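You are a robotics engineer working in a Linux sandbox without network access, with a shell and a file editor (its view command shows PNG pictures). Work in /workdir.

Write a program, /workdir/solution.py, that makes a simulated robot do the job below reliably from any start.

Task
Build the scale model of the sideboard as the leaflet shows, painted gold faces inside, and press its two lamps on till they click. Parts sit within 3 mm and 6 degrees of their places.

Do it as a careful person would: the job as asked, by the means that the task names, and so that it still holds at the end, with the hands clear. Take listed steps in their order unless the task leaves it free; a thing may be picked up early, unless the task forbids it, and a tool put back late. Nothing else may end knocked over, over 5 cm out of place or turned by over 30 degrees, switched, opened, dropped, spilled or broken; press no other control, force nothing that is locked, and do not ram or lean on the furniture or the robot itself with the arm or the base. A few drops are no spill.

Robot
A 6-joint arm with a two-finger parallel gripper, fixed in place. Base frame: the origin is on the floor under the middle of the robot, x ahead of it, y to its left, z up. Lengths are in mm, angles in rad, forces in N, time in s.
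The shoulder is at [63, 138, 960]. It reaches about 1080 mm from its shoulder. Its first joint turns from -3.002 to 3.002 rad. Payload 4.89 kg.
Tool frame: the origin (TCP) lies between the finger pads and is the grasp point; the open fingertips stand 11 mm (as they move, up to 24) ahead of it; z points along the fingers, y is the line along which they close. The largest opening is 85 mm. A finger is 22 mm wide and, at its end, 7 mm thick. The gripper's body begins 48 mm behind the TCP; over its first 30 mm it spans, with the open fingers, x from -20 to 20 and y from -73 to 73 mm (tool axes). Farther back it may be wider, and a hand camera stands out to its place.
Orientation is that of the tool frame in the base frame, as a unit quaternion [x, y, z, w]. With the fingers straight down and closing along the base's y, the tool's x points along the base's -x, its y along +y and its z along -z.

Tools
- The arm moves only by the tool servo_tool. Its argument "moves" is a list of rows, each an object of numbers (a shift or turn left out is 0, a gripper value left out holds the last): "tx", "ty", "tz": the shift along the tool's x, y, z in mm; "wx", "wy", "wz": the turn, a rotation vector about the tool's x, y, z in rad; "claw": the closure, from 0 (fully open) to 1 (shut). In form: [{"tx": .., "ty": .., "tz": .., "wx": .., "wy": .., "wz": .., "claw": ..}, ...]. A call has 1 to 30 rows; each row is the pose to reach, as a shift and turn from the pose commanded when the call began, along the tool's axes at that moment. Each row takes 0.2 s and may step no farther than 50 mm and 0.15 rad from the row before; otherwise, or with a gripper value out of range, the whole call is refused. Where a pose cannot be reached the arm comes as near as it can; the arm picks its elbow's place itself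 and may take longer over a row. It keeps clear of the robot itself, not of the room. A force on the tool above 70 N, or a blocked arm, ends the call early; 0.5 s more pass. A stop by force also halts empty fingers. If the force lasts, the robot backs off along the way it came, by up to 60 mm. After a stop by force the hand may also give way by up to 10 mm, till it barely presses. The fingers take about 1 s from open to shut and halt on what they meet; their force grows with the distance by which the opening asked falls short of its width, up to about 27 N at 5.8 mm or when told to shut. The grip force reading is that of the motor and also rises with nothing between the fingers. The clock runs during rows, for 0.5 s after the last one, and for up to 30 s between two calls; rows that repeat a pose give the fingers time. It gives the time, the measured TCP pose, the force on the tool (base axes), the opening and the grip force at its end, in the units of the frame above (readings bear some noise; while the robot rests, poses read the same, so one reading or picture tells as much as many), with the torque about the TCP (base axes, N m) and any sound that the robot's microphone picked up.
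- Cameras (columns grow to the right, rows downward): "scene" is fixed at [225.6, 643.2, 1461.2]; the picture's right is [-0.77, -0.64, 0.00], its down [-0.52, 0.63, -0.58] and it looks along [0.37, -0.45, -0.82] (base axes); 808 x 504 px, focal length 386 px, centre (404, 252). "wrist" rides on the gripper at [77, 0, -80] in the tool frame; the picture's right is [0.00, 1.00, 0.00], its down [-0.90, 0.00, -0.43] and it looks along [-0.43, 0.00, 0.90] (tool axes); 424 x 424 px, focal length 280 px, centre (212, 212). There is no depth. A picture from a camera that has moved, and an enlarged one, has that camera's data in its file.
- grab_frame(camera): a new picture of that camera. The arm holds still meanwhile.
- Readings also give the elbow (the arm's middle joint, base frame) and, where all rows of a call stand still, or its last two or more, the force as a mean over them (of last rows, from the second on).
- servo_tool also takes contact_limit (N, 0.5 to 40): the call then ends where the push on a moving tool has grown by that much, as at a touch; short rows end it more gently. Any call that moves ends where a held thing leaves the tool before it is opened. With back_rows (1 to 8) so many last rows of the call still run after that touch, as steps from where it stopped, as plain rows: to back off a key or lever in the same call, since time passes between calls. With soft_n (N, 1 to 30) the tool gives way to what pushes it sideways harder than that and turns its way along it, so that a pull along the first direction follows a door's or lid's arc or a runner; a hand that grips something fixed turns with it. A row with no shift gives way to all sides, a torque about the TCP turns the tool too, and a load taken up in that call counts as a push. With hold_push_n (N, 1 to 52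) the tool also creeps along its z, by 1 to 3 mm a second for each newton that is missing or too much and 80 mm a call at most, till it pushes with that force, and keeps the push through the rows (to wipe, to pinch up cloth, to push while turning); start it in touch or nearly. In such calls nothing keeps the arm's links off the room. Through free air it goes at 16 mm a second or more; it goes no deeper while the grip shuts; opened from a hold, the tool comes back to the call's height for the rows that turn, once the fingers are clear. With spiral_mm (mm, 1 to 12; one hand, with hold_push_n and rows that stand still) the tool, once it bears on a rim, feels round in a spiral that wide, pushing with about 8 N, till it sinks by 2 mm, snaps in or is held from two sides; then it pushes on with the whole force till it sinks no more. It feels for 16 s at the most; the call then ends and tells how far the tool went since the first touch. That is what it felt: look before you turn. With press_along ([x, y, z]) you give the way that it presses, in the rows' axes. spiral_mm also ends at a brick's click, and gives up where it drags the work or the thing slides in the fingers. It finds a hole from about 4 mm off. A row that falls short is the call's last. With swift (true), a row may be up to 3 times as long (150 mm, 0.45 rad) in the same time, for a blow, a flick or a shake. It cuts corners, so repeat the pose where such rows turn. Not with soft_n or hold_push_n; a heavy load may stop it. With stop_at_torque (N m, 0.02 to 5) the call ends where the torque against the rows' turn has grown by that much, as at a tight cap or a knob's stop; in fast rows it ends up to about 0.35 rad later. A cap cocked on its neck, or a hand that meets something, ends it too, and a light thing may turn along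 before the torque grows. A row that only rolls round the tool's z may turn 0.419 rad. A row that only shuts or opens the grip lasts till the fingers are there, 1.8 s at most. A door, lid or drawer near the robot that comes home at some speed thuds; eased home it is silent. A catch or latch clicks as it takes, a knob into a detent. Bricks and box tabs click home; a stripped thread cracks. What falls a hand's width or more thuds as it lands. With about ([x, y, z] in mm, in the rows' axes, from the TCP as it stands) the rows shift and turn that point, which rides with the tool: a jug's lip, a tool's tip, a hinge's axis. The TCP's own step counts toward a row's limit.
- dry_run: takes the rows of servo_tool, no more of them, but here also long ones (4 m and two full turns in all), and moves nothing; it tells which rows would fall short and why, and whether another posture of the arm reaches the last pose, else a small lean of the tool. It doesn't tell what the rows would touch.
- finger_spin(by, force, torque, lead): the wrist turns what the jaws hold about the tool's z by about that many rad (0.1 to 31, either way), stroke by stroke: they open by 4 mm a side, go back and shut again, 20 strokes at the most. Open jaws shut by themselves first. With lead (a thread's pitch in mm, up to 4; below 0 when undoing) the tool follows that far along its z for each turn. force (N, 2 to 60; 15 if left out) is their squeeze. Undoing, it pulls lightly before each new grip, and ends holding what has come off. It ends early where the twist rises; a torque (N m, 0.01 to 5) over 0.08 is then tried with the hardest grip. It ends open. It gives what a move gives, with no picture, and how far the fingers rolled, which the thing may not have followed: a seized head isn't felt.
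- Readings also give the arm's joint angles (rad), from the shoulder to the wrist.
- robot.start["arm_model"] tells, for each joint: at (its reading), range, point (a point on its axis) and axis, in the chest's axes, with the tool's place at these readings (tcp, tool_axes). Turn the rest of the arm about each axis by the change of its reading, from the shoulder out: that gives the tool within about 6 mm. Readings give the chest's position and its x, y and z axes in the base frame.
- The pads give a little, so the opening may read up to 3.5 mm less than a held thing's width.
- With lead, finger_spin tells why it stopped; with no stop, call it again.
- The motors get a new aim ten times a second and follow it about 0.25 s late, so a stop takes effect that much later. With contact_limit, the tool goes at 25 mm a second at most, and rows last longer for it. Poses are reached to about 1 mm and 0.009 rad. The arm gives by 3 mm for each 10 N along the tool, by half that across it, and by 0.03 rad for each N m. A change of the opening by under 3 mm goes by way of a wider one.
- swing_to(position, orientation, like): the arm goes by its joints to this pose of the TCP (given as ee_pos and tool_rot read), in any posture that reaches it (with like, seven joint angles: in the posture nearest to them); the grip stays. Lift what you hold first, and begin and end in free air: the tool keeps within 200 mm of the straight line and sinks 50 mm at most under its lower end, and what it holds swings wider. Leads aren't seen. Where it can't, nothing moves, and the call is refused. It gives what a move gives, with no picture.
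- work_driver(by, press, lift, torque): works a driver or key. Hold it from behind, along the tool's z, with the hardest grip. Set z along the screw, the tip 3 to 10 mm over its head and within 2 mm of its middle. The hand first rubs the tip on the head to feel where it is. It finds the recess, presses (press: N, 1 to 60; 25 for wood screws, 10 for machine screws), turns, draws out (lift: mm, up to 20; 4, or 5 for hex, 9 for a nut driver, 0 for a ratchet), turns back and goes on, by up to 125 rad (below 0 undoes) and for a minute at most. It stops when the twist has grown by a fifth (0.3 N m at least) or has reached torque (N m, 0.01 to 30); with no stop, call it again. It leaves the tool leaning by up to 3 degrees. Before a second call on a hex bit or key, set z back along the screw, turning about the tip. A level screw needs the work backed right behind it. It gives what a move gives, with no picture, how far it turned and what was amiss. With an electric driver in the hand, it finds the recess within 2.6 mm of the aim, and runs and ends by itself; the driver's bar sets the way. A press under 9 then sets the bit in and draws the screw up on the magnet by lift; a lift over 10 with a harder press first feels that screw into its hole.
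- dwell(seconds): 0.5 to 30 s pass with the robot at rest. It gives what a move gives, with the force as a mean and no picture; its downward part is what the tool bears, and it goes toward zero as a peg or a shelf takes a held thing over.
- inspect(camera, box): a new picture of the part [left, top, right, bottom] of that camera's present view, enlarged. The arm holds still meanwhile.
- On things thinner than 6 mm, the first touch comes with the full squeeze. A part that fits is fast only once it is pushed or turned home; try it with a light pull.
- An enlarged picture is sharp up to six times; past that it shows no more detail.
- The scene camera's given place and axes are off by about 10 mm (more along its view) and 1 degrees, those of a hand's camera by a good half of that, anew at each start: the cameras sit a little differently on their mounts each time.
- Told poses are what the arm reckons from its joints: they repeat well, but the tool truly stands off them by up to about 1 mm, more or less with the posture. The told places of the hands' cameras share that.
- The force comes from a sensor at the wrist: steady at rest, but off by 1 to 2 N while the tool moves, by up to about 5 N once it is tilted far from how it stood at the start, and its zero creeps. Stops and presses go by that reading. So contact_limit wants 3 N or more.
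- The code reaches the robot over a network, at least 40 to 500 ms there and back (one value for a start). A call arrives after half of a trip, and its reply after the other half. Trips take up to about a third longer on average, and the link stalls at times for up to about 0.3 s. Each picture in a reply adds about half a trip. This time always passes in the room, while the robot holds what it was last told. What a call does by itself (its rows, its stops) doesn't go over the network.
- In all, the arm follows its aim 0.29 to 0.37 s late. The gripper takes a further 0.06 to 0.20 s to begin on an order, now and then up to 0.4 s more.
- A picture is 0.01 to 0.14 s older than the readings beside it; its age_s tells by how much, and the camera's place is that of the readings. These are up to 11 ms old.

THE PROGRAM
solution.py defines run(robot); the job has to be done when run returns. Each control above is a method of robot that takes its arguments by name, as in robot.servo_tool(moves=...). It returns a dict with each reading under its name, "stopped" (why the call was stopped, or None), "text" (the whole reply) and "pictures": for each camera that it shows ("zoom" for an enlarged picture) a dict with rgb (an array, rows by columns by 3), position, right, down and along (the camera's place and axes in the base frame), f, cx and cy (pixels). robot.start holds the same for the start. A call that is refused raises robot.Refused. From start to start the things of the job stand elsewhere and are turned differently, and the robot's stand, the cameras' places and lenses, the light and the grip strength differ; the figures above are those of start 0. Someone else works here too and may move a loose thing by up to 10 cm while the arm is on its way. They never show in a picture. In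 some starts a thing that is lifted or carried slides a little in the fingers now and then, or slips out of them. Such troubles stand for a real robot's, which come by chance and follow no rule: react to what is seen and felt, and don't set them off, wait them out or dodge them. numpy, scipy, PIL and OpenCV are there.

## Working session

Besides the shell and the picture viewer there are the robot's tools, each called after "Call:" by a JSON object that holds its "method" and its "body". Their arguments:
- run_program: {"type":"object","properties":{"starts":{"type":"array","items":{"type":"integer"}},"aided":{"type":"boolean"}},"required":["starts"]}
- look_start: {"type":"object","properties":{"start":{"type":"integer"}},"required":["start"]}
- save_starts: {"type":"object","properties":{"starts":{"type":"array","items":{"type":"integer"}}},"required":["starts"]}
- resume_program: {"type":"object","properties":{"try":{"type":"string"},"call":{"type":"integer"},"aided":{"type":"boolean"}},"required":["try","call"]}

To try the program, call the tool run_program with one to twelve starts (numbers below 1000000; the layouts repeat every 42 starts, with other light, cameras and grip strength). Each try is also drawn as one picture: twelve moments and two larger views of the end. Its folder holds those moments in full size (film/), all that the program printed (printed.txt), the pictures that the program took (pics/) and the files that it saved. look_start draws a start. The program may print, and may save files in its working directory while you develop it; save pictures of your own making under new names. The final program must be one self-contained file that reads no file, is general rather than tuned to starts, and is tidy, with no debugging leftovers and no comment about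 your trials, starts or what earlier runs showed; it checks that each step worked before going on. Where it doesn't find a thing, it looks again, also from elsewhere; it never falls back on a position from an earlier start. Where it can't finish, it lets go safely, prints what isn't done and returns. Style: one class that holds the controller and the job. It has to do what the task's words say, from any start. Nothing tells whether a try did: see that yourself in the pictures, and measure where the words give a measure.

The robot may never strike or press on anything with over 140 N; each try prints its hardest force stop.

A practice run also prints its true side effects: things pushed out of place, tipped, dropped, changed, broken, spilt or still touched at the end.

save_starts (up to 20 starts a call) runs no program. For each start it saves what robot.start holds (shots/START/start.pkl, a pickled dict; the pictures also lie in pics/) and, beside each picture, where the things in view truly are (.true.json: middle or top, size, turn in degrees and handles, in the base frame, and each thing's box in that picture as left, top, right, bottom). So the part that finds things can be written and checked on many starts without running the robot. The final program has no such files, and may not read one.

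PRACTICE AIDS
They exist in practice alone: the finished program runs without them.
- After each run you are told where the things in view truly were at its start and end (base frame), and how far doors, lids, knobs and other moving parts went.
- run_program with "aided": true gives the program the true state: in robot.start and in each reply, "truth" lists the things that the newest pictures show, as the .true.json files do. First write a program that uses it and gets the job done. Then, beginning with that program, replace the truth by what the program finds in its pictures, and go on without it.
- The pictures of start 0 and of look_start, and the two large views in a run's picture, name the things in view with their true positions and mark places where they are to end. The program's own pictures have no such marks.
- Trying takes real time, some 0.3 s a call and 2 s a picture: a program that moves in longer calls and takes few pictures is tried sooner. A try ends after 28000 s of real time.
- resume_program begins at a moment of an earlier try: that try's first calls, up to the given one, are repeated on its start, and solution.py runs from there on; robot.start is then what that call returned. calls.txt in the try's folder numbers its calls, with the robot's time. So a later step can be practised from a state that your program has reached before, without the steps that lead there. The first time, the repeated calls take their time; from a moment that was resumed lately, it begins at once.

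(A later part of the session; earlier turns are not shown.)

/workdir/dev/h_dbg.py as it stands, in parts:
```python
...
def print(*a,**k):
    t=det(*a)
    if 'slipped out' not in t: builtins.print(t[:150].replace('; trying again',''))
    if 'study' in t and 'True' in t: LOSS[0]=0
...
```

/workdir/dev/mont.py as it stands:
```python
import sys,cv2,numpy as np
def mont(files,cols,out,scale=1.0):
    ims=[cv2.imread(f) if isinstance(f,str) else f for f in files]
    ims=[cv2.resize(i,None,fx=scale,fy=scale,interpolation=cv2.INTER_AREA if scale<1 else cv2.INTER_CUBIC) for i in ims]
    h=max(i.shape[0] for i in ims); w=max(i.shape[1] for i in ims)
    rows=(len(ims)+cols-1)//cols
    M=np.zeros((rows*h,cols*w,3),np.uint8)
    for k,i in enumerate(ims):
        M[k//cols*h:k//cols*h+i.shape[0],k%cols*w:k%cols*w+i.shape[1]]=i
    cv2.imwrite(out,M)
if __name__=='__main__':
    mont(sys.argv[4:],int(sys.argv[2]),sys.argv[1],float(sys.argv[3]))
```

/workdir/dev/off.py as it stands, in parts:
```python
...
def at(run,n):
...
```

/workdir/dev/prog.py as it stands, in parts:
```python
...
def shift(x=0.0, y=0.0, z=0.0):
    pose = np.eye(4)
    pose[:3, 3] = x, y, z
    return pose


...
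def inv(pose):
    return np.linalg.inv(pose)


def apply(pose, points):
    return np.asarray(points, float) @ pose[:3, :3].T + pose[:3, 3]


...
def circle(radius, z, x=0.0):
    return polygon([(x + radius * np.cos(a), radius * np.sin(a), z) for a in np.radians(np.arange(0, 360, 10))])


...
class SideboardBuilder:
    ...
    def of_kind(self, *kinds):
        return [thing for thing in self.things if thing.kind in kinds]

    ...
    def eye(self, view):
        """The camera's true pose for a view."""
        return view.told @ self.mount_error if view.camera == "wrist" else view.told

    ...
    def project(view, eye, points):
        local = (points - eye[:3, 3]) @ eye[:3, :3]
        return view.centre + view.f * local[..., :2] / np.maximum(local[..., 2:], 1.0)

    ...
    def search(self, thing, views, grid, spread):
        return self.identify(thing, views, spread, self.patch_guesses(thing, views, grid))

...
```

Call:
{"method": "run_program", "body": {"starts": [7,10,11,12,13,14,15,16], "aided": true}}

```text
start 7: the program ran to its end; ended at 787 s after 426 calls; force stops 0; side effects: none; picture: runs/024_start7/film.png
truly, at the start (base frame, mm): model end panel middle [719.0, 384.0, 782.0], turned 45.0 degrees; model end panel middle [808.0, 295.0, 782.0], turned -135.0 degrees; model divider middle [757.0, 445.0, 747.0], turned 57.0 degrees; model shelf middle [640.0, 278.0, 757.0], turned 44.0 degrees; model shelf middle [708.0, 224.0, 757.0], turned 50.0 degrees; long model panel middle [590.0, 576.0, 782.0], turned -45.0 degrees; left-hand model door middle [328.0, 696.0, 782.0], turned -45.0 degrees; left-hand model door middle [339.0, 798.0, 782.0], turned -45.0 degrees; right-hand model door middle [257.0, 767.0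, 782.0], turned -45.0 degrees; right-hand model door middle [406.0, 731.0, 782.0], turned -45.0 degrees; model top middle [431.0, 363.0, 751.0], turned -55.0 degrees; model lamp middle [266.0, 539.0, 784.0], turned -5.0 degrees; model lamp middle [162.0, 698.0, 784.0], turned -166.0 degrees; model base middle [499.0, 484.0, 766.0], turned -45.0 degrees
truly, at the end (base frame, mm): model end panel middle [411.0, 571.0, 818.0], turned -135.0 degrees; left-hand model door middle [410.0, 532.0, 818.0], turned -45.0 degrees; left-hand model door middle [501.0, 441.0, 818.0], turned -45.0 degrees; right-hand model door middle [546.0, 395.0, 818.0], turned -45.0 degrees; right-hand model door middle [455.0, 486.0, 818.0], turned -45.0 degrees; model top middle [499.0, 484.0, 857.0], turned -45.0 degrees; model lamp middle [564.0, 419.0, 904.0], turned -4.0 degrees; model lamp middle [433.0, 549.0, 904.0], turned -120.0 degrees; model base middle [498.0, 484.0, 766.0], turned -45.0 degrees
 seated shelf v60 False [0.83, 0.88] [2.7 -0.5 0.6] true-est [0.1 -1. 1.] tilt 0/1 t 340.7
 home top #348 False [0.2 -0.6 8. -0.1 0.1 -0.2]
 home top #357 False [-1.7 0.7 8.2 -0. 0.1 -0.]
 home top #364 False [0.8 0.5 7.6 -0.7 -0.1 0.5]
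The sideboard is built.
JUDGE 0.0 0.1 1.1 0.7 0.9 0.7 0.2 0.4 0.7 0.8 1.8 0.9 0.1
t 786.7 cpu 95 calls 426 pics 156

start 10: the program ran to its end; ended at 1244 s after 648 calls; force stops 0; side effects: none; picture: runs/024_start10/film.png
truly, at the start (base frame, mm): model end panel middle [790.0, 384.0, 782.0], turned 45.0 degrees; model end panel middle [879.0, 295.0, 782.0], turned -135.0 degrees; model divider middle [872.0, 409.0, 747.0], turned 124.0 degrees; model shelf middle [714.0, 283.0, 757.0], turned 45.0 degrees; model shelf middle [777.0, 225.0, 757.0], turned 50.0 degrees; long model panel middle [661.0, 576.0, 782.0], turned -45.0 degrees; left-hand model door middle [399.0, 696.0, 782.0], turned -45.0 degrees; left-hand model door middle [409.0, 798.0, 782.0], turned -45.0 degrees; right-hand model door middle [328.0, 767.0, 782.0], turned -45.0 degrees; right-hand model door middle [477.0, 731.0, 782.0], turned -45.0 degrees; model top middle [493.0, 357.0, 751.0], turned 145.0 degrees; model lamp middle [233.0, 593.0, 784.0], turned -108.0 degrees; model lamp middle [375.0, 501.0, 784.0], turned -42.0 degrees; model base middle [569.0, 484.0, 766.0], turned -45.0 degrees
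truly, at the end (base frame, mm): model end panel middle [482.0, 571.0, 818.0], turned -135.0 degrees; left-hand model door middle [481.0, 532.0, 818.0], turned -45.0 degrees; left-hand model door middle [572.0, 441.0, 818.0], turned -45.0 degrees; right-hand model door middle [617.0, 396.0, 818.0], turned -45.0 degrees; right-hand model door middle [526.0, 487.0, 818.0], turned -45.0 degrees; model top middle [569.0, 484.0, 856.0], turned 135.0 degrees; model lamp middle [504.0, 549.0, 904.0], turned -124.0 degrees; model lamp middle [634.0, 419.0, 904.0], turned -15.0 degrees; model base middle [569.0, 484.0, 766.0], turned -45.0 degrees
 seated shelf v74 False [0.73, 0.4] [0.9 0.9 1.8] true-est [-2.4 -0.8 -12.9] tilt 13/2 t 377.4
the shelf is no longer where it was
the shelf is no longer where it was
 LOST #239 shelf w45 at [56. 55. 141.]
 study v93 shelf True 0.80 [52.8 21.2 51.7 -34.8 1.9] true-est [0.6 -0.1 0.3] tilt 180/2
 LOST #266 shelf w45 at [62. -0. 153.]
 study v104 shelf True 0.72 [39.9 58.4 34.8 128.9 34.8] true-est [-0.5 -0. 0.4] tilt 146/35
 home top #452 False [-0.3 0.2 8.3 -0.1 -0.2 -0.4]
 home top #459 False [0. -0. 8.2 -0.1 0.2 0.1]
 home top #464 False [1.1 0. 8.6 0.2 -0.2 0.1]
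 home top #469 False [0.1 0.1 8.5 -0.1 -0.5 0.6]
the top does not go in
 seated top v178 False [0.8, 0.68] [0.6 4.3 2.1] true-est [0.8 -0.8 1.6] tilt 2/2 t 928.5
 press #496
 home top #519 False [-0.3 -0.5 8.2 0.2 -0.3 -0.3]
 home top #526 False [0.2 0.5 8.2 -0.1 -0.4 -0.3]
 seated top v195 False [0.74, 0.64] [0.8 4.3 2.4] true-est [1.9 -1. 1.6] tilt 2/2 t 1043.6
 home top #564 False [0.8 1.1 9. 0.1 -0.4 0.2]
 home top #573 False [2.3 1.1 8.8 0.4 -0. 0.]
 home top #582 False [7.5 0.3 7.4 -0. 0.4 0.]
The sideboard is built.
JUDGE 0.0 0.1 0.9 0.7 2.2 0.9 0.2 0.4 0.4 0.2 0.5 0.1 0.1
t 1243.6 cpu 162 calls 648 pics 236

start 11: the program ran to its end; ended at 765 s after 363 calls; force stops 0; side effects: none; picture: runs/024_start11/film.png
truly, at the start (base frame, mm): model end panel middle [896.0, 348.0, 782.0], turned 45.0 degrees; model end panel middle [985.0, 260.0, 782.0], turned -135.0 degrees; model divider middle [726.0, 153.0, 747.0], turned 88.0 degrees; model shelf middle [820.0, 247.0, 757.0], turned 45.0 degrees; model shelf middle [884.0, 184.0, 757.0], turned 45.0 degrees; long model panel middle [767.0, 541.0, 782.0], turned -45.0 degrees; left-hand model door middle [505.0, 660.0, 782.0], turned -45.0 degrees; left-hand model door middle [515.0, 763.0, 782.0], turned -45.0 degrees; right-hand model door middle [434.0, 731.0, 782.0], turned -45.0 degrees; right-hand model door middle [583.0, 696.0, 782.0], turned -45.0 degrees; model top middle [544.0, 393.0, 751.0], turned -29.0 degrees; model lamp middle [343.0, 706.0, 784.0], turned 171.0 degrees; model lamp middle [514.0, 840.0, 784.0], turned 32.0 degrees
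truly, at the end (base frame, mm): model end panel middle [588.0, 536.0, 818.0], turned -135.0 degrees; left-hand model door middle [587.0, 497.0, 818.0], turned -45.0 degrees; left-hand model door middle [678.0, 406.0, 818.0], turned -45.0 degrees; right-hand model door middle [723.0, 361.0, 818.0], turned -45.0 degrees; right-hand model door middle [632.0, 452.0, 818.0], turned -45.0 degrees; model top middle [675.0, 449.0, 856.0], turned -45.0 degrees; model lamp middle [610.0, 514.0, 904.0], turned 111.0 degrees; model lamp middle [740.0, 384.0, 904.0], turned -12.0 degrees; model base middle [675.0, 449.0, 766.0], turned -45.0 degrees
 home divider #61 False [-0.3 -0.9 10.5 0.3 0. -0.4]
The sideboard is built.
JUDGE 1.0 0.1 1.1 0.7 1.1 0.7 0.2 0.4 0.4 0.2 0.5 0.1 0.1
t 764.5 cpu 83 calls 363 pics 133

start 12: the program ran to its end; ended at 738 s after 355 calls; force stops 0; side effects: none; picture: runs/024_start12/film.png
truly, at the start (base frame, mm): model end panel middle [826.0, 419.0, 782.0], turned 45.0 degrees; model end panel middle [914.0, 331.0, 782.0], turned -135.0 degrees; model divider middle [883.0, 211.0, 748.0], turned -171.0 degrees; model shelf middle [750.0, 318.0, 757.0], turned 45.0 degrees; model shelf middle [813.0, 255.0, 757.0], turned 45.0 degrees; long model panel middle [697.0, 612.0, 782.0], turned -45.0 degrees; left-hand model door middle [434.0, 731.0, 782.0], turned -45.0 degrees; left-hand model door middle [445.0, 834.0, 782.0], turned -45.0 degrees; right-hand model door middle [363.0, 802.0, 782.0], turned -45.0 degrees; right-hand model door middle [512.0, 766.0, 782.0], turned -45.0 degrees; model top middle [484.0, 441.0, 751.0], turned -61.0 degrees; model lamp middle [607.0, 798.0, 784.0], turned 53.0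 degrees; model lamp middle [224.0, 674.0, 784.0], turned -22.0 degrees
truly, at the end (base frame, mm): model end panel middle [517.0, 606.0, 818.0], turned -135.0 degrees; long model panel middle [624.0, 539.0, 818.0], turned -45.0 degrees; left-hand model door middle [516.0, 568.0, 818.0], turned -45.0 degrees; left-hand model door middle [607.0, 477.0, 818.0], turned -45.0 degrees; right-hand model door middle [652.0, 431.0, 818.0], turned -45.0 degrees; right-hand model door middle [561.0, 522.0, 818.0], turned -45.0 degrees; model top middle [604.0, 520.0, 856.0], turned -45.0 degrees; model lamp middle [669.0, 455.0, 904.0], turned 53.0 degrees; model lamp middle [539.0, 585.0, 904.0], turned -50.0 degrees; model base middle [605.0, 520.0, 766.0], turned -45.0 degrees
The sideboard is built.
JUDGE 0.0 1.4 0.9 0.7 0.7 0.5 0.8 0.7 1.4 1.3 1.1 1.1 0.9
t 737.6 cpu 82 calls 355 pics 130

start 13: the program ran to its end; ended at 1018 s after 497 calls; force stops 0; side effects: none; picture: runs/024_start13/film.png
truly, at the start (base frame, mm): model end panel middle [826.0, 348.0, 782.0], turned 45.0 degrees; model end panel middle [914.0, 260.0, 782.0], turned -135.0 degrees; model divider middle [723.0, 301.0, 751.0], turned -33.0 degrees; model shelf middle [750.0, 247.0, 757.0], turned 45.0 degrees; model shelf middle [812.0, 182.0, 757.0], turned 44.0 degrees; long model panel middle [697.0, 541.0, 782.0], turned -45.0 degrees; left-hand model door middle [434.0, 660.0, 782.0], turned -45.0 degrees; left-hand model door middle [445.0, 763.0, 782.0], turned -45.0 degrees; right-hand model door middle [363.0, 731.0, 782.0], turned -45.0 degrees; right-hand model door middle [512.0, 696.0, 782.0], turned -45.0 degrees; model top middle [524.0,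 327.0, 751.0], turned 144.0 degrees; model lamp middle [417.0, 494.0, 784.0], turned 56.0 degrees; model lamp middle [603.0, 711.0, 784.0], turned -125.0 degrees; model base middle [605.0, 449.0, 766.0], turned -45.0 degrees
truly, at the end (base frame, mm): model end panel middle [517.0, 536.0, 818.0], turned -135.0 degrees; long model panel middle [624.0, 469.0, 818.0], turned -45.0 degrees; left-hand model door middle [516.0, 497.0, 818.0], turned -45.0 degrees; left-hand model door middle [607.0, 406.0, 818.0], turned -45.0 degrees; right-hand model door middle [653.0, 361.0, 818.0], turned -45.0 degrees; right-hand model door middle [562.0, 452.0, 818.0], turned -45.0 degrees; model top middle [605.0, 449.0, 856.0], turned 135.0 degrees; model lamp middle [670.0, 384.0, 904.0], turned 173.0 degrees; model lamp middle [540.0, 514.0, 904.0], turned -170.0 degrees; model base middle [605.0, 449.0, 766.0], turned -45.0 degrees
 home top #333 False [-0.7 0.2 8.3 -0.2 0.2 0.1]
 home top #340 False [-0.1 0.4 8.4 -0.1 -0. 0.2]
 home top #345 False [0.6 0.7 8.5 -0.1 -0.1 -0.]
 home top #354 False [0.9 -0.4 8.5 0. -0.2 -0.]
the top does not go in
 home top #367 False [3.1 0.9 8.7 -0.2 0. 0.1]
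 home top #376 False [3.3 0.2 8.3 0.1 -0.1 0.2]
 home top #383 False [0.4 -0.1 8.5 -0.1 -0.1 0.2]
 home top #392 False [4.8 -0.3 8.4 0.2 0.1 -0.2]
the top does not go in
 seated top v154 False [0.73, 0.58] [0.3 4. 1.4] true-est [5.3 -0.1 1.6] tilt 2/1 t 897.0
The sideboard is built.
JUDGE 0.0 1.1 0.9 12.6 0.7 0.7 0.8 0.7 0.4 0.2 0.5 0.1 0.1
t 1018.1 cpu 100 calls 497 pics 178

start 14: the program ran to its end; ended at 167 s after 79 calls; force stops 0; side effects: none; picture: runs/024_start14/film.png
truly, at the start (base frame, mm): model end panel middle [896.0, 348.0, 782.0], turned 45.0 degrees; model end panel middle [985.0, 260.0, 782.0], turned -135.0 degrees; model divider middle [1026.0, 222.0, 747.0], turned 144.0 degrees; model shelf middle [824.0, 245.0, 757.0], turned 46.0 degrees; model shelf middle [884.0, 184.0, 757.0], turned 45.0 degrees; long model panel middle [767.0, 541.0, 782.0], turned -45.0 degrees; left-hand model door middle [505.0, 660.0, 782.0], turned -45.0 degrees; left-hand model door middle [515.0, 763.0, 782.0], turned -45.0 degrees; right-hand model door middle [434.0, 731.0, 782.0], turned -45.0 degrees; right-hand model door middle [583.0, 696.0, 782.0], turned -45.0 degrees; model top middle [580.0, 353.0, 751.0], turned 128.0 degrees; model lamp middle [337.0, 769.0, 784.0], turned 139.0 degrees; model lamp middle [368.0, 524.0, 784.0], turned 52.0 degrees; model base middle [675.0, 449.0, 766.0], turned -45.0 degrees
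truly, at the end (base frame, mm): model end panel middle [896.0, 348.0, 782.0], turned 45.0 degrees; model end panel middle [985.0, 260.0, 782.0], turned -135.0 degrees; model divider middle [1026.0, 222.0, 747.0], turned 144.0 degrees; model shelf middle [824.0, 245.0, 757.0], turned 46.0 degrees; model shelf middle [884.0, 184.0, 757.0], turned 45.0 degrees; long model panel middle [767.0, 541.0, 782.0], turned -45.0 degrees; left-hand model door middle [505.0, 660.0, 782.0], turned -45.0 degrees; left-hand model door middle [515.0, 763.0, 782.0], turned -45.0 degrees; right-hand model door middle [434.0, 731.0, 782.0], turned -45.0 degrees; right-hand model door middle [583.0, 696.0, 782.0], turned -45.0 degrees; model top middle [580.0, 353.0, 751.0], turned 128.0 degrees; model lamp middle [337.0, 769.0, 784.0], turned 139.0 degrees; model lamp middle [368.0, 524.0, 784.0], turned 52.0 degrees; model base middle [675.0, 449.0, 766.0], turned -45.0 degrees
the fingers cannot get at the divider
no place to look from
no place to look from
no place to look from
no place to look from
no place to look from
no place to look from
no place to look from
no place to look from
no place to look from
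no place to look from
no place to look from
no place to look from
Stopped: the divider could not be put in its place. Not done: divider, end panel, end panel, shelf, shelf, back panel, left door, left door, right doo
JUDGE 424.0 362.5 139.6 321.1 201.2 108.8 185.9 309.0 251.9 365.0 170.8 415.3 270.3
t 166.8 cpu 52 calls 79 pics 31

start 15: the program did not end by itself; ended at 80 s after 34 calls; force stops 0; side effects: none; picture: runs/024_start15/film.png
truly, at the start (base frame, mm): model end panel middle [755.0, 348.0, 782.0], turned 45.0 degrees; model end panel middle [843.0, 260.0, 782.0], turned -135.0 degrees; model divider middle [696.0, 90.0, 748.0], turned 90.0 degrees; model shelf middle [680.0, 238.0, 757.0], turned 47.0 degrees; model shelf middle [740.0, 179.0, 757.0], turned 48.0 degrees; long model panel middle [626.0, 541.0, 782.0], turned -45.0 degrees; left-hand model door middle [363.0, 660.0, 782.0], turned -45.0 degrees; left-hand model door middle [374.0, 763.0, 782.0], turned -45.0 degrees; right-hand model door middle [293.0, 731.0, 782.0], turned -45.0 degrees; right-hand model door middle [441.0, 696.0, 782.0], turned -45.0 degrees; model top middle [379.0, 447.0, 751.0], turned -49.0 degrees; model lamp middle [467.0, 864.0, 784.0], turned -153.0 degrees; model lamp middle [188.0, 585.0, 784.0], turned 95.0 degrees
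truly, at the end (base frame, mm): model end panel middle [755.0, 348.0, 782.0], turned 45.0 degrees; model end panel middle [843.0, 260.0, 782.0], turned -135.0 degrees; model divider middle [696.0, 90.0, 748.0], turned 90.0 degrees; model shelf middle [680.0, 238.0, 757.0], turned 47.0 degrees; model shelf middle [740.0, 179.0, 757.0], turned 48.0 degrees; long model panel middle [626.0, 541.0, 782.0], turned -45.0 degrees; left-hand model door middle [363.0, 660.0, 782.0], turned -45.0 degrees; left-hand model door middle [374.0, 763.0, 782.0], turned -45.0 degrees; right-hand model door middle [293.0, 731.0, 782.0], turned -45.0 degrees; right-hand model door middle [441.0, 696.0, 782.0], turned -45.0 degrees; model top middle [379.0, 447.0, 751.0], turned -49.0 degrees; model lamp middle [467.0, 864.0, 784.0], turned -153.0 degrees; model lamp middle [188.0, 585.0, 784.0], turned 95.0 degrees; model base middle [534.0, 449.0, 766.0], turned -45.0 degrees

start 16: the program ran to its end; ended at 728 s after 399 calls; force stops 0; side effects: none; picture: runs/024_start16/film.png
truly, at the start (base frame, mm): model end panel middle [755.0, 419.0, 782.0], turned 45.0 degrees; model end panel middle [843.0, 331.0, 782.0], turned -135.0 degrees; model divider middle [617.0, 555.0, 758.0], turned -21.0 degrees; model shelf middle [679.0, 318.0, 757.0], turned 45.0 degrees; model shelf middle [741.0, 253.0, 757.0], turned 40.0 degrees; long model panel middle [626.0, 612.0, 782.0], turned -45.0 degrees; left-hand model door middle [363.0, 731.0, 782.0], turned -45.0 degrees; left-hand model door middle [374.0, 834.0, 782.0], turned -45.0 degrees; right-hand model door middle [293.0, 802.0, 782.0], turned -45.0 degrees; right-hand model door middle [441.0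, 766.0, 782.0], turned -45.0 degrees; model top middle [470.0, 412.0, 751.0], turned -51.0 degrees; model lamp middle [340.0, 555.0, 784.0], turned 148.0 degrees; model lamp middle [381.0, 925.0, 784.0], turned -171.0 degrees; model base middle [534.0, 520.0, 766.0], turned -45.0 degrees
truly, at the end (base frame, mm): left-hand model door middle [446.0, 568.0, 818.0], turned -45.0 degrees; left-hand model door middle [536.0, 477.0, 818.0], turned -45.0 degrees; right-hand model door middle [581.0, 432.0, 818.0], turned -45.0 degrees; right-hand model door middle [491.0, 522.0, 818.0], turned -45.0 degrees; model top middle [535.0, 519.0, 856.0], turned -45.0 degrees; model lamp middle [599.0, 454.0, 904.0], turned 57.0 degrees; model lamp middle [470.0, 585.0, 904.0], turned 173.0 degrees; model base middle [534.0, 520.0, 766.0], turned -45.0 degrees
The sideboard is built.
JUDGE 0.0 0.1 0.1 1.5 0.7 0.7 0.2 0.7 0.7 1.0 1.5 0.9 1.1
t 728.0 cpu 95 calls 399 pics 147
```

```bash
cd /workdir; ls runs/024_start15; cat runs/024_start15/printed.txt | tail -5; tail -8 runs/024_start15/detail.txt | cut -c1-160; tail -3 runs/024_start15/calls.txt; echo ----; grep -n -i "shelf" runs/024_start13/detail.txt | cut -c1-150; echo ---; sed -n '/^top #/,/^lamp #/p' runs/024_start13/detail.txt | cut -c1-120 | head -48
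```

```text
calls.txt
detail.txt
film
film.png
pics
printed.txt
solution.py
v013_doorrack.jpg
 id right door [0.5, 0.5, 0.26, 0.26]
 id left door [0.47, 0.47, 0.24, 0.24]
 id right door [0.76, 0.76, 0.24, 0.24]
 id left door [0.8, 0.8, 0.25, 0.25]
 id right door [0.49, 0.49, 0.25, 0.25]
 id left door [0.49, 0.49, 0.25, 0.25]
 id right door [0.79, 0.79, 0.25, 0.25]
 id end panel [0.71, 0.7, 0.19, 0.19]
32 77.6 s servo_tool
33 79.4 s servo_tool
34 79.6 s grab_frame
----
13: id shelf [0.75, 0.75, 0.61, 0.61]
14: id shelf [0.61, 0.61, 0.09, 0.05]
28: shelf [244.5 -39.7 14.8 -90.1 0.4] True
29: shelf [335.8 -41.4 13.6 -90.7 0.3] True
76:shelf #130 (45, ([0. , 0. , 15.5]), (-1.0), -9.8, 'base')
86: home shelf #155 True [-3. 0.7 -0.6 0.2 0.2 0.1]
88: seated shelf v57 True [0.79, 0.43] [0.6 1.3 3.5] true-est [-2.7 1.4 -13.8] tilt 13/3 t 356.3
89:shelf #160 (45, ([0. , 0. , 15.5]), (-1.0), -9.8, 'base')
99: home shelf #186 True [-0. -0.1 -0.4 -0.1 -0. -0.]
101: seated shelf v67 True [0.77, 0.88] [1. -1.3 0.2] true-est [0. -0.5 0.9] tilt 0/0 t 407.9
---
top #313 (60, ([-32. , 0. , 14.1]), (-1.0), -7.5, 'base')
 pre v114 0.58 [ 29.4 -143.5 8.8 9.3 0.1]
 pre v115 0.60 [ 30.9 -143.3 8.8 9.4 0.1]
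 grasp v116 #321 0.50 [-1.1 -0.2 -0.2] true-est [-2.4 -0. 0.9] tilt 0/0
 grasp v117 #324 0.58 [4.1 -0.3 0.1] true-est [2.8 1.2 0.8] tilt 0/0
 base v118 0.0 [-0. 0. -0.]
 grasp v119 #327 0.56 [7.1 -0.3 -0.] true-est [6.1 0.7 0.2] tilt 0/0
 grasp v120 #329 0.54 [12.2 -0.3 -0.] true-est [11.2 0.6 0.8] tilt 0/0
 grasp v121 #331 0.57 [12.7 -0.3 0.2] true-est [11.6 0.3 0.9] tilt 0/0
 home top #333 False [-0.7 0.2 8.3 -0.2 0.2 0.1]
 grasp v122 #336 0.59 [12.6 -0.3 0.1] true-est [11.5 0.4 0.5] tilt 0/0
 grasp v123 #338 0.56 [12.3 -0.3 0.] true-est [11.5 -0.1 0.6] tilt 0/0
 home top #340 False [-0.1 0.4 8.4 -0.1 -0. 0.2]
 grasp v124 #343 0.56 [12.1 -0.3 -0.] true-est [10.9 0.4 0.8] tilt 0/0
 home top #345 False [0.6 0.7 8.5 -0.1 -0.1 -0.]
 grasp v125 #348 0.57 [11.2 -0.3 -0.1] true-est [9.4 0.6 1.] tilt 0/0
 grasp v126 #350 0.54 [11.5 -0.3 -0.1] true-est [10.2 0.4 1.] tilt 0/0
 grasp v127 #352 0.56 [11.2 -0.3 -0.1] true-est [10.3 0.1 0.4] tilt 0/0
 home top #354 False [0.9 -0.4 8.5 0. -0.2 -0.]
the top does not go in; trying again
top #356 (60, ([-32. , 0. , 14.1]), (-1.0), -7.5, 'base')
 grasp v128 #358 0.54 [12.9 -0.3 -0.2] true-est [11.9 0.3 1.] tilt 0/0
 base v129 0.0 [-0. 0. 0.]
 grasp v130 #361 0.48 [17.9 -0.3 -0.2] true-est [16.5 0.3 0.5] tilt 0/0
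 grasp v131 #363 0.49 [14.9 -0.3 -0.1] true-est [13.9 0.7 0.1] tilt 0/0
 grasp v132 #365 0.56 [11.8 -0.3 -0.2] true-est [10.3 0.4 0.8] tilt 0/0
 home top #367 False [3.1 0.9 8.7 -0.2 0. 0.1]
 grasp v133 #370 0.51 [16.3 -0.3 -0.2] true-est [15.4 0.7 0.6] tilt 0/0
 grasp v134 #372 0.52 [13.1 -0.3 -0.2] true-est [11.6 0.6 0.8] tilt 0/0
 grasp v135 #374 0.50 [10.3 -0.3 -0.2] true-est [8.9 0.6 0.4] tilt 0/0
 home top #376 False [3.3 0.2 8.3 0.1 -0.1 0.2]
 grasp v136 #379 0.56 [11.8 -0.3 -0.3] true-est [10. 0.6 1.] tilt 0/0
 grasp v137 #381 0.53 [11.8 -0.3 -0.3] true-est [10.8 0.7 0.5] tilt 0/0
 home top #383 False [0.4 -0.1 8.5 -0.1 -0.1 0.2]
 grasp v138 #386 0.58 [11.5 -0.3 -0.4] true-est [10.6 0.8 0.5] tilt 0/0
 grasp v139 #388 0.50 [16.5 -0.3 -0.4] true-est [14.6 0.2 1.1] tilt 0/0
 grasp v140 #390 0.57 [11.4 -0.3 -0.4] true-est [9.7 0.5 1.3] tilt 0/0
 home top #392 False [4.8 -0.3 8.4 0.2 0.1 -0.2]
the top does not go in; trying again
top #394 (60, ([-32. , 0. , 14.1]), (-1.0), -7.5, 'bench')
 grasp v141 #396 0.58 [20.7 -0.2 -0.4] true-est [20.2 0.7 0.3] tilt 0/0
 grasp v142 #398 0.53 [20.9 -0.2 -0.4] true-est [20.2 1.2 0.6] tilt 0/0
 grasp v143 #400 0.53 [20.7 -0.3 -0.4] true-est [20.3 0.6 1.] tilt 0/0
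 grasp v144 #402 0.52 [20.8 -0.2 -0.4] true-est [20.5 0.9 0.4] tilt 0/0
 home top #403 True [0.1 -0.4 -0.8 0.1 -0.1 -0.1]
 id top [0.4, 0.38, 0.38, 0.38]
 study v146 top True 0.40 [-356.9 -135.9 7.6 44.8 0.5] true-est [13.3 0.4 2.] tilt 0/1
top #410 (60, ([-32. , 0. , 14.1]), (-1.0), -7.5, 'base')
```

```bash
cd /workdir; R=runs/024_start13; python3 dev/mont.py /tmp/m.png 4 0.42 $R/v114* $R/v115* $R/v116* $R/v117* $R/v120* $R/v146* $R/v056* $R/v057*; sed -n '76,88p' $R/detail.txt | cut -c1-120; sed -n '/^shelf #/,/seated shelf/p' runs/024_start10/detail.txt | cut -c1-120 | sed -n '14,28p'
```

```text
shelf #130 (45, ([0. , 0. , 15.5]), (-1.0), -9.8, 'base')
 pre v48 0.64 [245.3 -40.8 14.8 -90. 0.4]
 pre v49 0.60 [245.4 -40.2 14.8 -90. 0.4]
 grasp v50 #139 0.63 [-0.5 -0.7 -0.] true-est [-0.4 0.1 0.9] tilt 0/1
 grasp v51 #142 0.83 [-0.9 -0.3 0.3] true-est [-1.3 0.8 0.2] tilt 18/18
 base v52 0.7 [-1.7 0.5 -0.2]
 grasp v53 #145 0.81 [-0.8 -0.5 -0.2] true-est [-0.6 0.3 0.3] tilt 18/18
 grasp v54 #150 0.78 [1. -3.5 -0.2] true-est [0.8 0.6 -2.3] tilt 1/0
 grasp v55 #152 0.84 [-4.5 -0.6 0.] true-est [-4.9 0.8 0.9] tilt 1/0
 grasp v56 #154 0.86 [-1.3 -0.3 0.3] true-est [-1. 0.2 1.3] tilt 1/0
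 home shelf #155 True [-3. 0.7 -0.6 0.2 0.2 0.1]
 base v57 0.79 [1.4 -0.6 0.1]
 seated shelf v57 True [0.79, 0.43] [0.6 1.3 3.5] true-est [-2.7 1.4 -13.8] tilt 13/3 t 356.3
 seated shelf v62 True [0.75, 0.87] [1.3 -1.3 0.8] true-est [0.1 -1.9 1.3] tilt 0/1 t 328.7
shelf #168 (45, ([0. , 0. , 15.5]), (-1.0), -9.8, 'base')
 pre v63 0.71 [329.7 -39.1 13.4 -84.6 0.4]
 pre v64 0.71 [329.9 -39.2 13.4 -84.6 0.4]
 grasp v65 #176 0.62 [-1.4 0.1 0.2] true-est [-0.9 0.2 2.5] tilt 0/0
 grasp v66 #179 0.68 [-0.9 -0.7 0.5] true-est [-1. -0.9 1.5] tilt 18/18
 base v67 0.69 [0.2 -0.1 0.]
 grasp v68 #182 0.71 [-0.9 -0.8 0.6] true-est [-1.3 0. 1.] tilt 18/18
 grasp v69 #184 0.68 [-1.2 0.8 -0.6] true-est [-1.4 -0.5 2.9] tilt 18/17
 grasp v70 #186 0.71 [-0.9 -1.2 0.9] true-est [-0.6 -0.4 0.5] tilt 19/19
 grasp v71 #191 0.66 [-2.4 -0.3 2.6] true-est [-1.6 -0.5 1.4] tilt 1/2
 grasp v72 #193 0.55 [-9.6 0.1 2.1] true-est [-8.9 -0.2 0.9] tilt 2/1
 grasp v73 #195 0.67 [-9.6 -1.7 -1.8] true-est [-10. -0.9 0.1] tilt 2/4
 home shelf #196 True [2.7 -0.5 -0.4 -0.1 -4.2 -0.3]
 base v74 0.73 [-0.2 -0.3 -0.]
```

View /tmp/m.png

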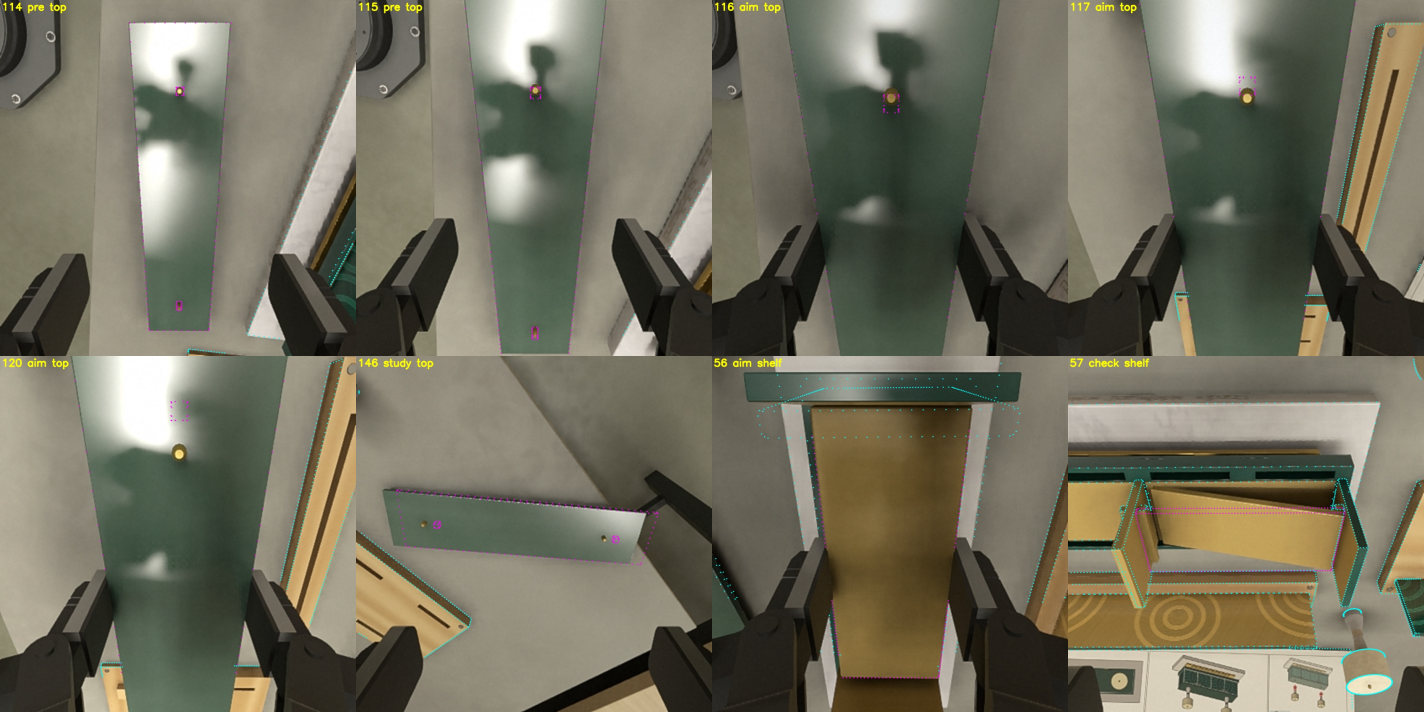

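```bash
cd /workdir; cat > /tmp/a.py <<'E'
import sys; sys.path.insert(0,'/workdir/dev')
from off import *
from mont import mont
ims=[]
for run,n in (('024_start13',116),('024_start13',117),('024_start12',None),('024_start16',None)):
    if n is None:
        import re; n=int(re.search(r'top #.*?\n(?:.*\n){2} grasp v(\d+)',open(f'/workdir/runs/{run}/detail.txt').read())[1])+1
    b,v=at(run,n); p=b.of_kind('top')[0]
    t=[t for t in b.truth if t['name']=='model top'][0]; d=inv(p.pose)[:3,:3]@(np.array(t['centre'])-apply(p.pose,(0,0,1.5))); print(d)
    pose=p.pose@shift(d[0],0,0); eye=b.eye(v)
    x=min((-92,92),key=lambda x:np.linalg.norm(apply(pose,(x,0,5))-eye[:3,3])); print(apply(inv(pose),eye[:3,3]))
    c=b.project(v,eye,apply(pose,[(x,0,8)]))[0].astype(int); S=8; R=22
    im=cv2.resize(np.clip(v.rgb[c[1]-R:c[1]+R,c[0]-R:c[0]+R,::-1],0,255).astype(np.uint8),None,fx=S,fy=S,interpolation=cv2.INTER_CUBIC)
    for r,z,col in ((2.5,5,(255,0,255)),(2.5,12,(255,255,0))):
        for q in b.project(v,eye,apply(pose,np.array(circle(r,z,x))[::2,0])): cv2.circle(im,tuple(((q-c+R+.5)*S).astype(int)),2,col,-1)
    ims.append(im)
mont(ims,4,'/tmp/m.png')
E
python3 /tmp/a.py
```

```text
[-1.9 -0.5  0.9]
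[-100.    -0.8   85.3]
[-2.4  1.2  0.7]
[-99.9  -0.2  85.3]
[-0.2 -0.7  0.7]
[-115.    -5.8   96. ]
[-2.9  0.3  0.3]
[-99.2   1.2  84.6]
```

View /tmp/m.png

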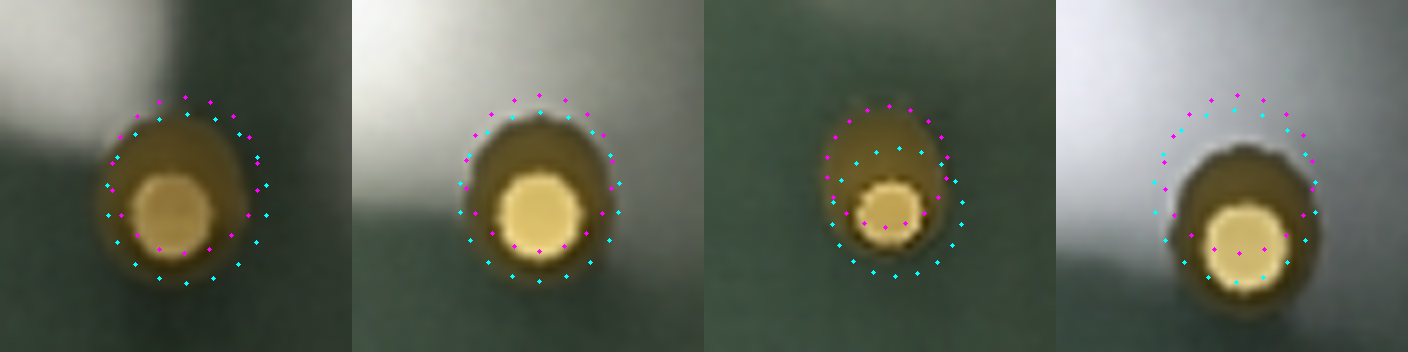

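```bash
cd /workdir; python3 - <<'E'
import re,glob,numpy as np,collections
D=collections.defaultdict(list); G=collections.defaultdict(list)
for f in glob.glob('runs/02[0-4]*/detail.txt'):
    t=open(f).read()
    for m in re.finditer(r'seated ([a-z ]+) v\d+ (\w+) \[([\d.]+), ([\d.]+)\] \[([^\]]*)\]',t): D[m[1]].append((float(m[4]),*map(float,m[5].split())))
    for m in re.finditer(r'study v\d+ ([a-z ]+) (\w+) ([\d.]+)',t):
        if '024' in f: G[m[1]].append(float(m[3]))
np.set_printoptions(precision=2,suppress=True,linewidth=200)
for k,v in D.items(): v=np.array(v); print(k,len(v),np.sort(v[:,0])[:6],np.median(v[:,0]),'aside',np.sort(v[:,1])[-3:],'up',np.sort(v[:,2])[[0,1,-3,-2,-1]],'ang',np.sort(v[:,3])[-3:])
for k,v in G.items(): print(k,np.sort(v))
E
grep -h -E "^ (top|lamp|shelf) \[" runs/024*/detail.txt | awk '{print $1,$NF}' | sort | uniq -c; cat > /tmp/mem.py <<'E'
import resource,sys,os,runpy
_e=os._exit
def ex(c): print('peak MB',resource.getrusage(resource.RUSAGE_SELF).ru_maxrss/1024,flush=True); _e(c)
os._exit=ex; sys.argv=['replay.py','020_start5','22']; runpy.run_path('/workdir/dev/replay.py')
E
python3 /tmp/mem.py; free -m
```

```text
      9 lamp False
      5 lamp True
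     14 shelf True
      7 top False
peak MB 633.48828125
               total        used        free      shared  buff/cache   available
Mem:            3984         340        3209          13         662        3644
Swap:              0           0           0Traceback (most recent call last):
  File "<stdin>", line 9, in <module>
ValueError: setting an array element with a sequence. The requested array has an inhomogeneous shape after 1 dimensions. The detected shape was (14,) + inhomogeneous part.
```

```bash
cd /workdir; cat > dev/scores.py <<'E'
import re,glob,sys,numpy as np,collections
D=collections.defaultdict(list); G=collections.defaultdict(list)
for f in glob.glob(f'runs/{sys.argv[1]}/detail.txt'):
    t=open(f).read()
    for m in re.finditer(r'seated ([a-z ]+) v\d+ (\w+) \[([\d.]+), ([\d.]+)\] \[([^\]]*)\]',t):
        if len(m[5].split())==3: D[m[1]].append((float(m[4]),*map(float,m[5].split())))
    for m in re.finditer(r'study v\d+ ([a-z ]+) (\w+) ([\d.]+)',t): G[m[1]].append(float(m[3]))
np.set_printoptions(precision=2,suppress=True,linewidth=200)
for k,v in D.items(): v=np.array(v); print(k,len(v),np.sort(v[:,0])[:5],np.median(v[:,0]),'aside',np.sort(v[:,1])[-3:],'up',np.sort(v[:,2])[[0,1,-3,-2,-1]],'ang',np.sort(v[:,3])[-3:])
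for k,v in G.items(): print(k,np.sort(v))
E
python3 dev/scores.py '024*'
```

```text
divider 6 [0.71 0.74 0.75 0.76 0.77] 0.755 aside [0.4 0.6 0.7] up [-0.9 -0.7 -0.6 -0.6 -0.6] ang [0.6 0.9 1.3]
end panel 12 [0.7  0.73 0.74 0.74 0.74] 0.755 aside [0.9 1.  1.1] up [-1.  -1.  -0.6 -0.5 -0.4] ang [0.6 0.7 0.8]
shelf 13 [0.4  0.43 0.82 0.82 0.85] 0.87 aside [1.6 2.  2.7] up [-1.6 -1.3  1.3  1.4  1.5] ang [1.  1.8 3.5]
back panel 6 [0.62 0.64 0.67 0.73 0.83] 0.7 aside [0.2 0.2 0.2] up [-0.5 -0.4 -0.1  0.   0.4] ang [1.  1.1 1.2]
left door 12 [0.77 0.78 0.79 0.79 0.79] 0.805 aside [0.7 0.9 1.1] up [-0.5 -0.5 -0.2 -0.2  0.1] ang [0.6 0.7 0.8]
right door 12 [0.64 0.67 0.73 0.74 0.77] 0.775 aside [0.7 0.7 1. ] up [-0.8 -0.5  0.1  0.3  0.3] ang [0.6 0.7 2.9]
top 9 [0.55 0.58 0.61 0.61 0.62] 0.62 aside [0.6 0.6 0.8] up [-0.4 -0.1  4.   4.3  4.3] ang [1.4 2.1 2.4]
lamp 12 [0.84 0.84 0.86 0.86 0.87] 0.875 aside [0.7 1.2 1.5] up [0.9 1.  1.2 1.5 1.7] ang [0.1 0.2 0.2]
divider [0.47 0.67 0.68 0.71 0.73 0.74 0.75 0.76 0.78 0.79 0.81]
top [0.39 0.4  0.4  0.4  0.43 0.56 0.58 0.58 0.59 0.61 0.61]
lamp [0.82 0.83 0.83 0.83 0.85 0.87 0.88]
shelf [0.71 0.71 0.72 0.72 0.77 0.8 ]
```

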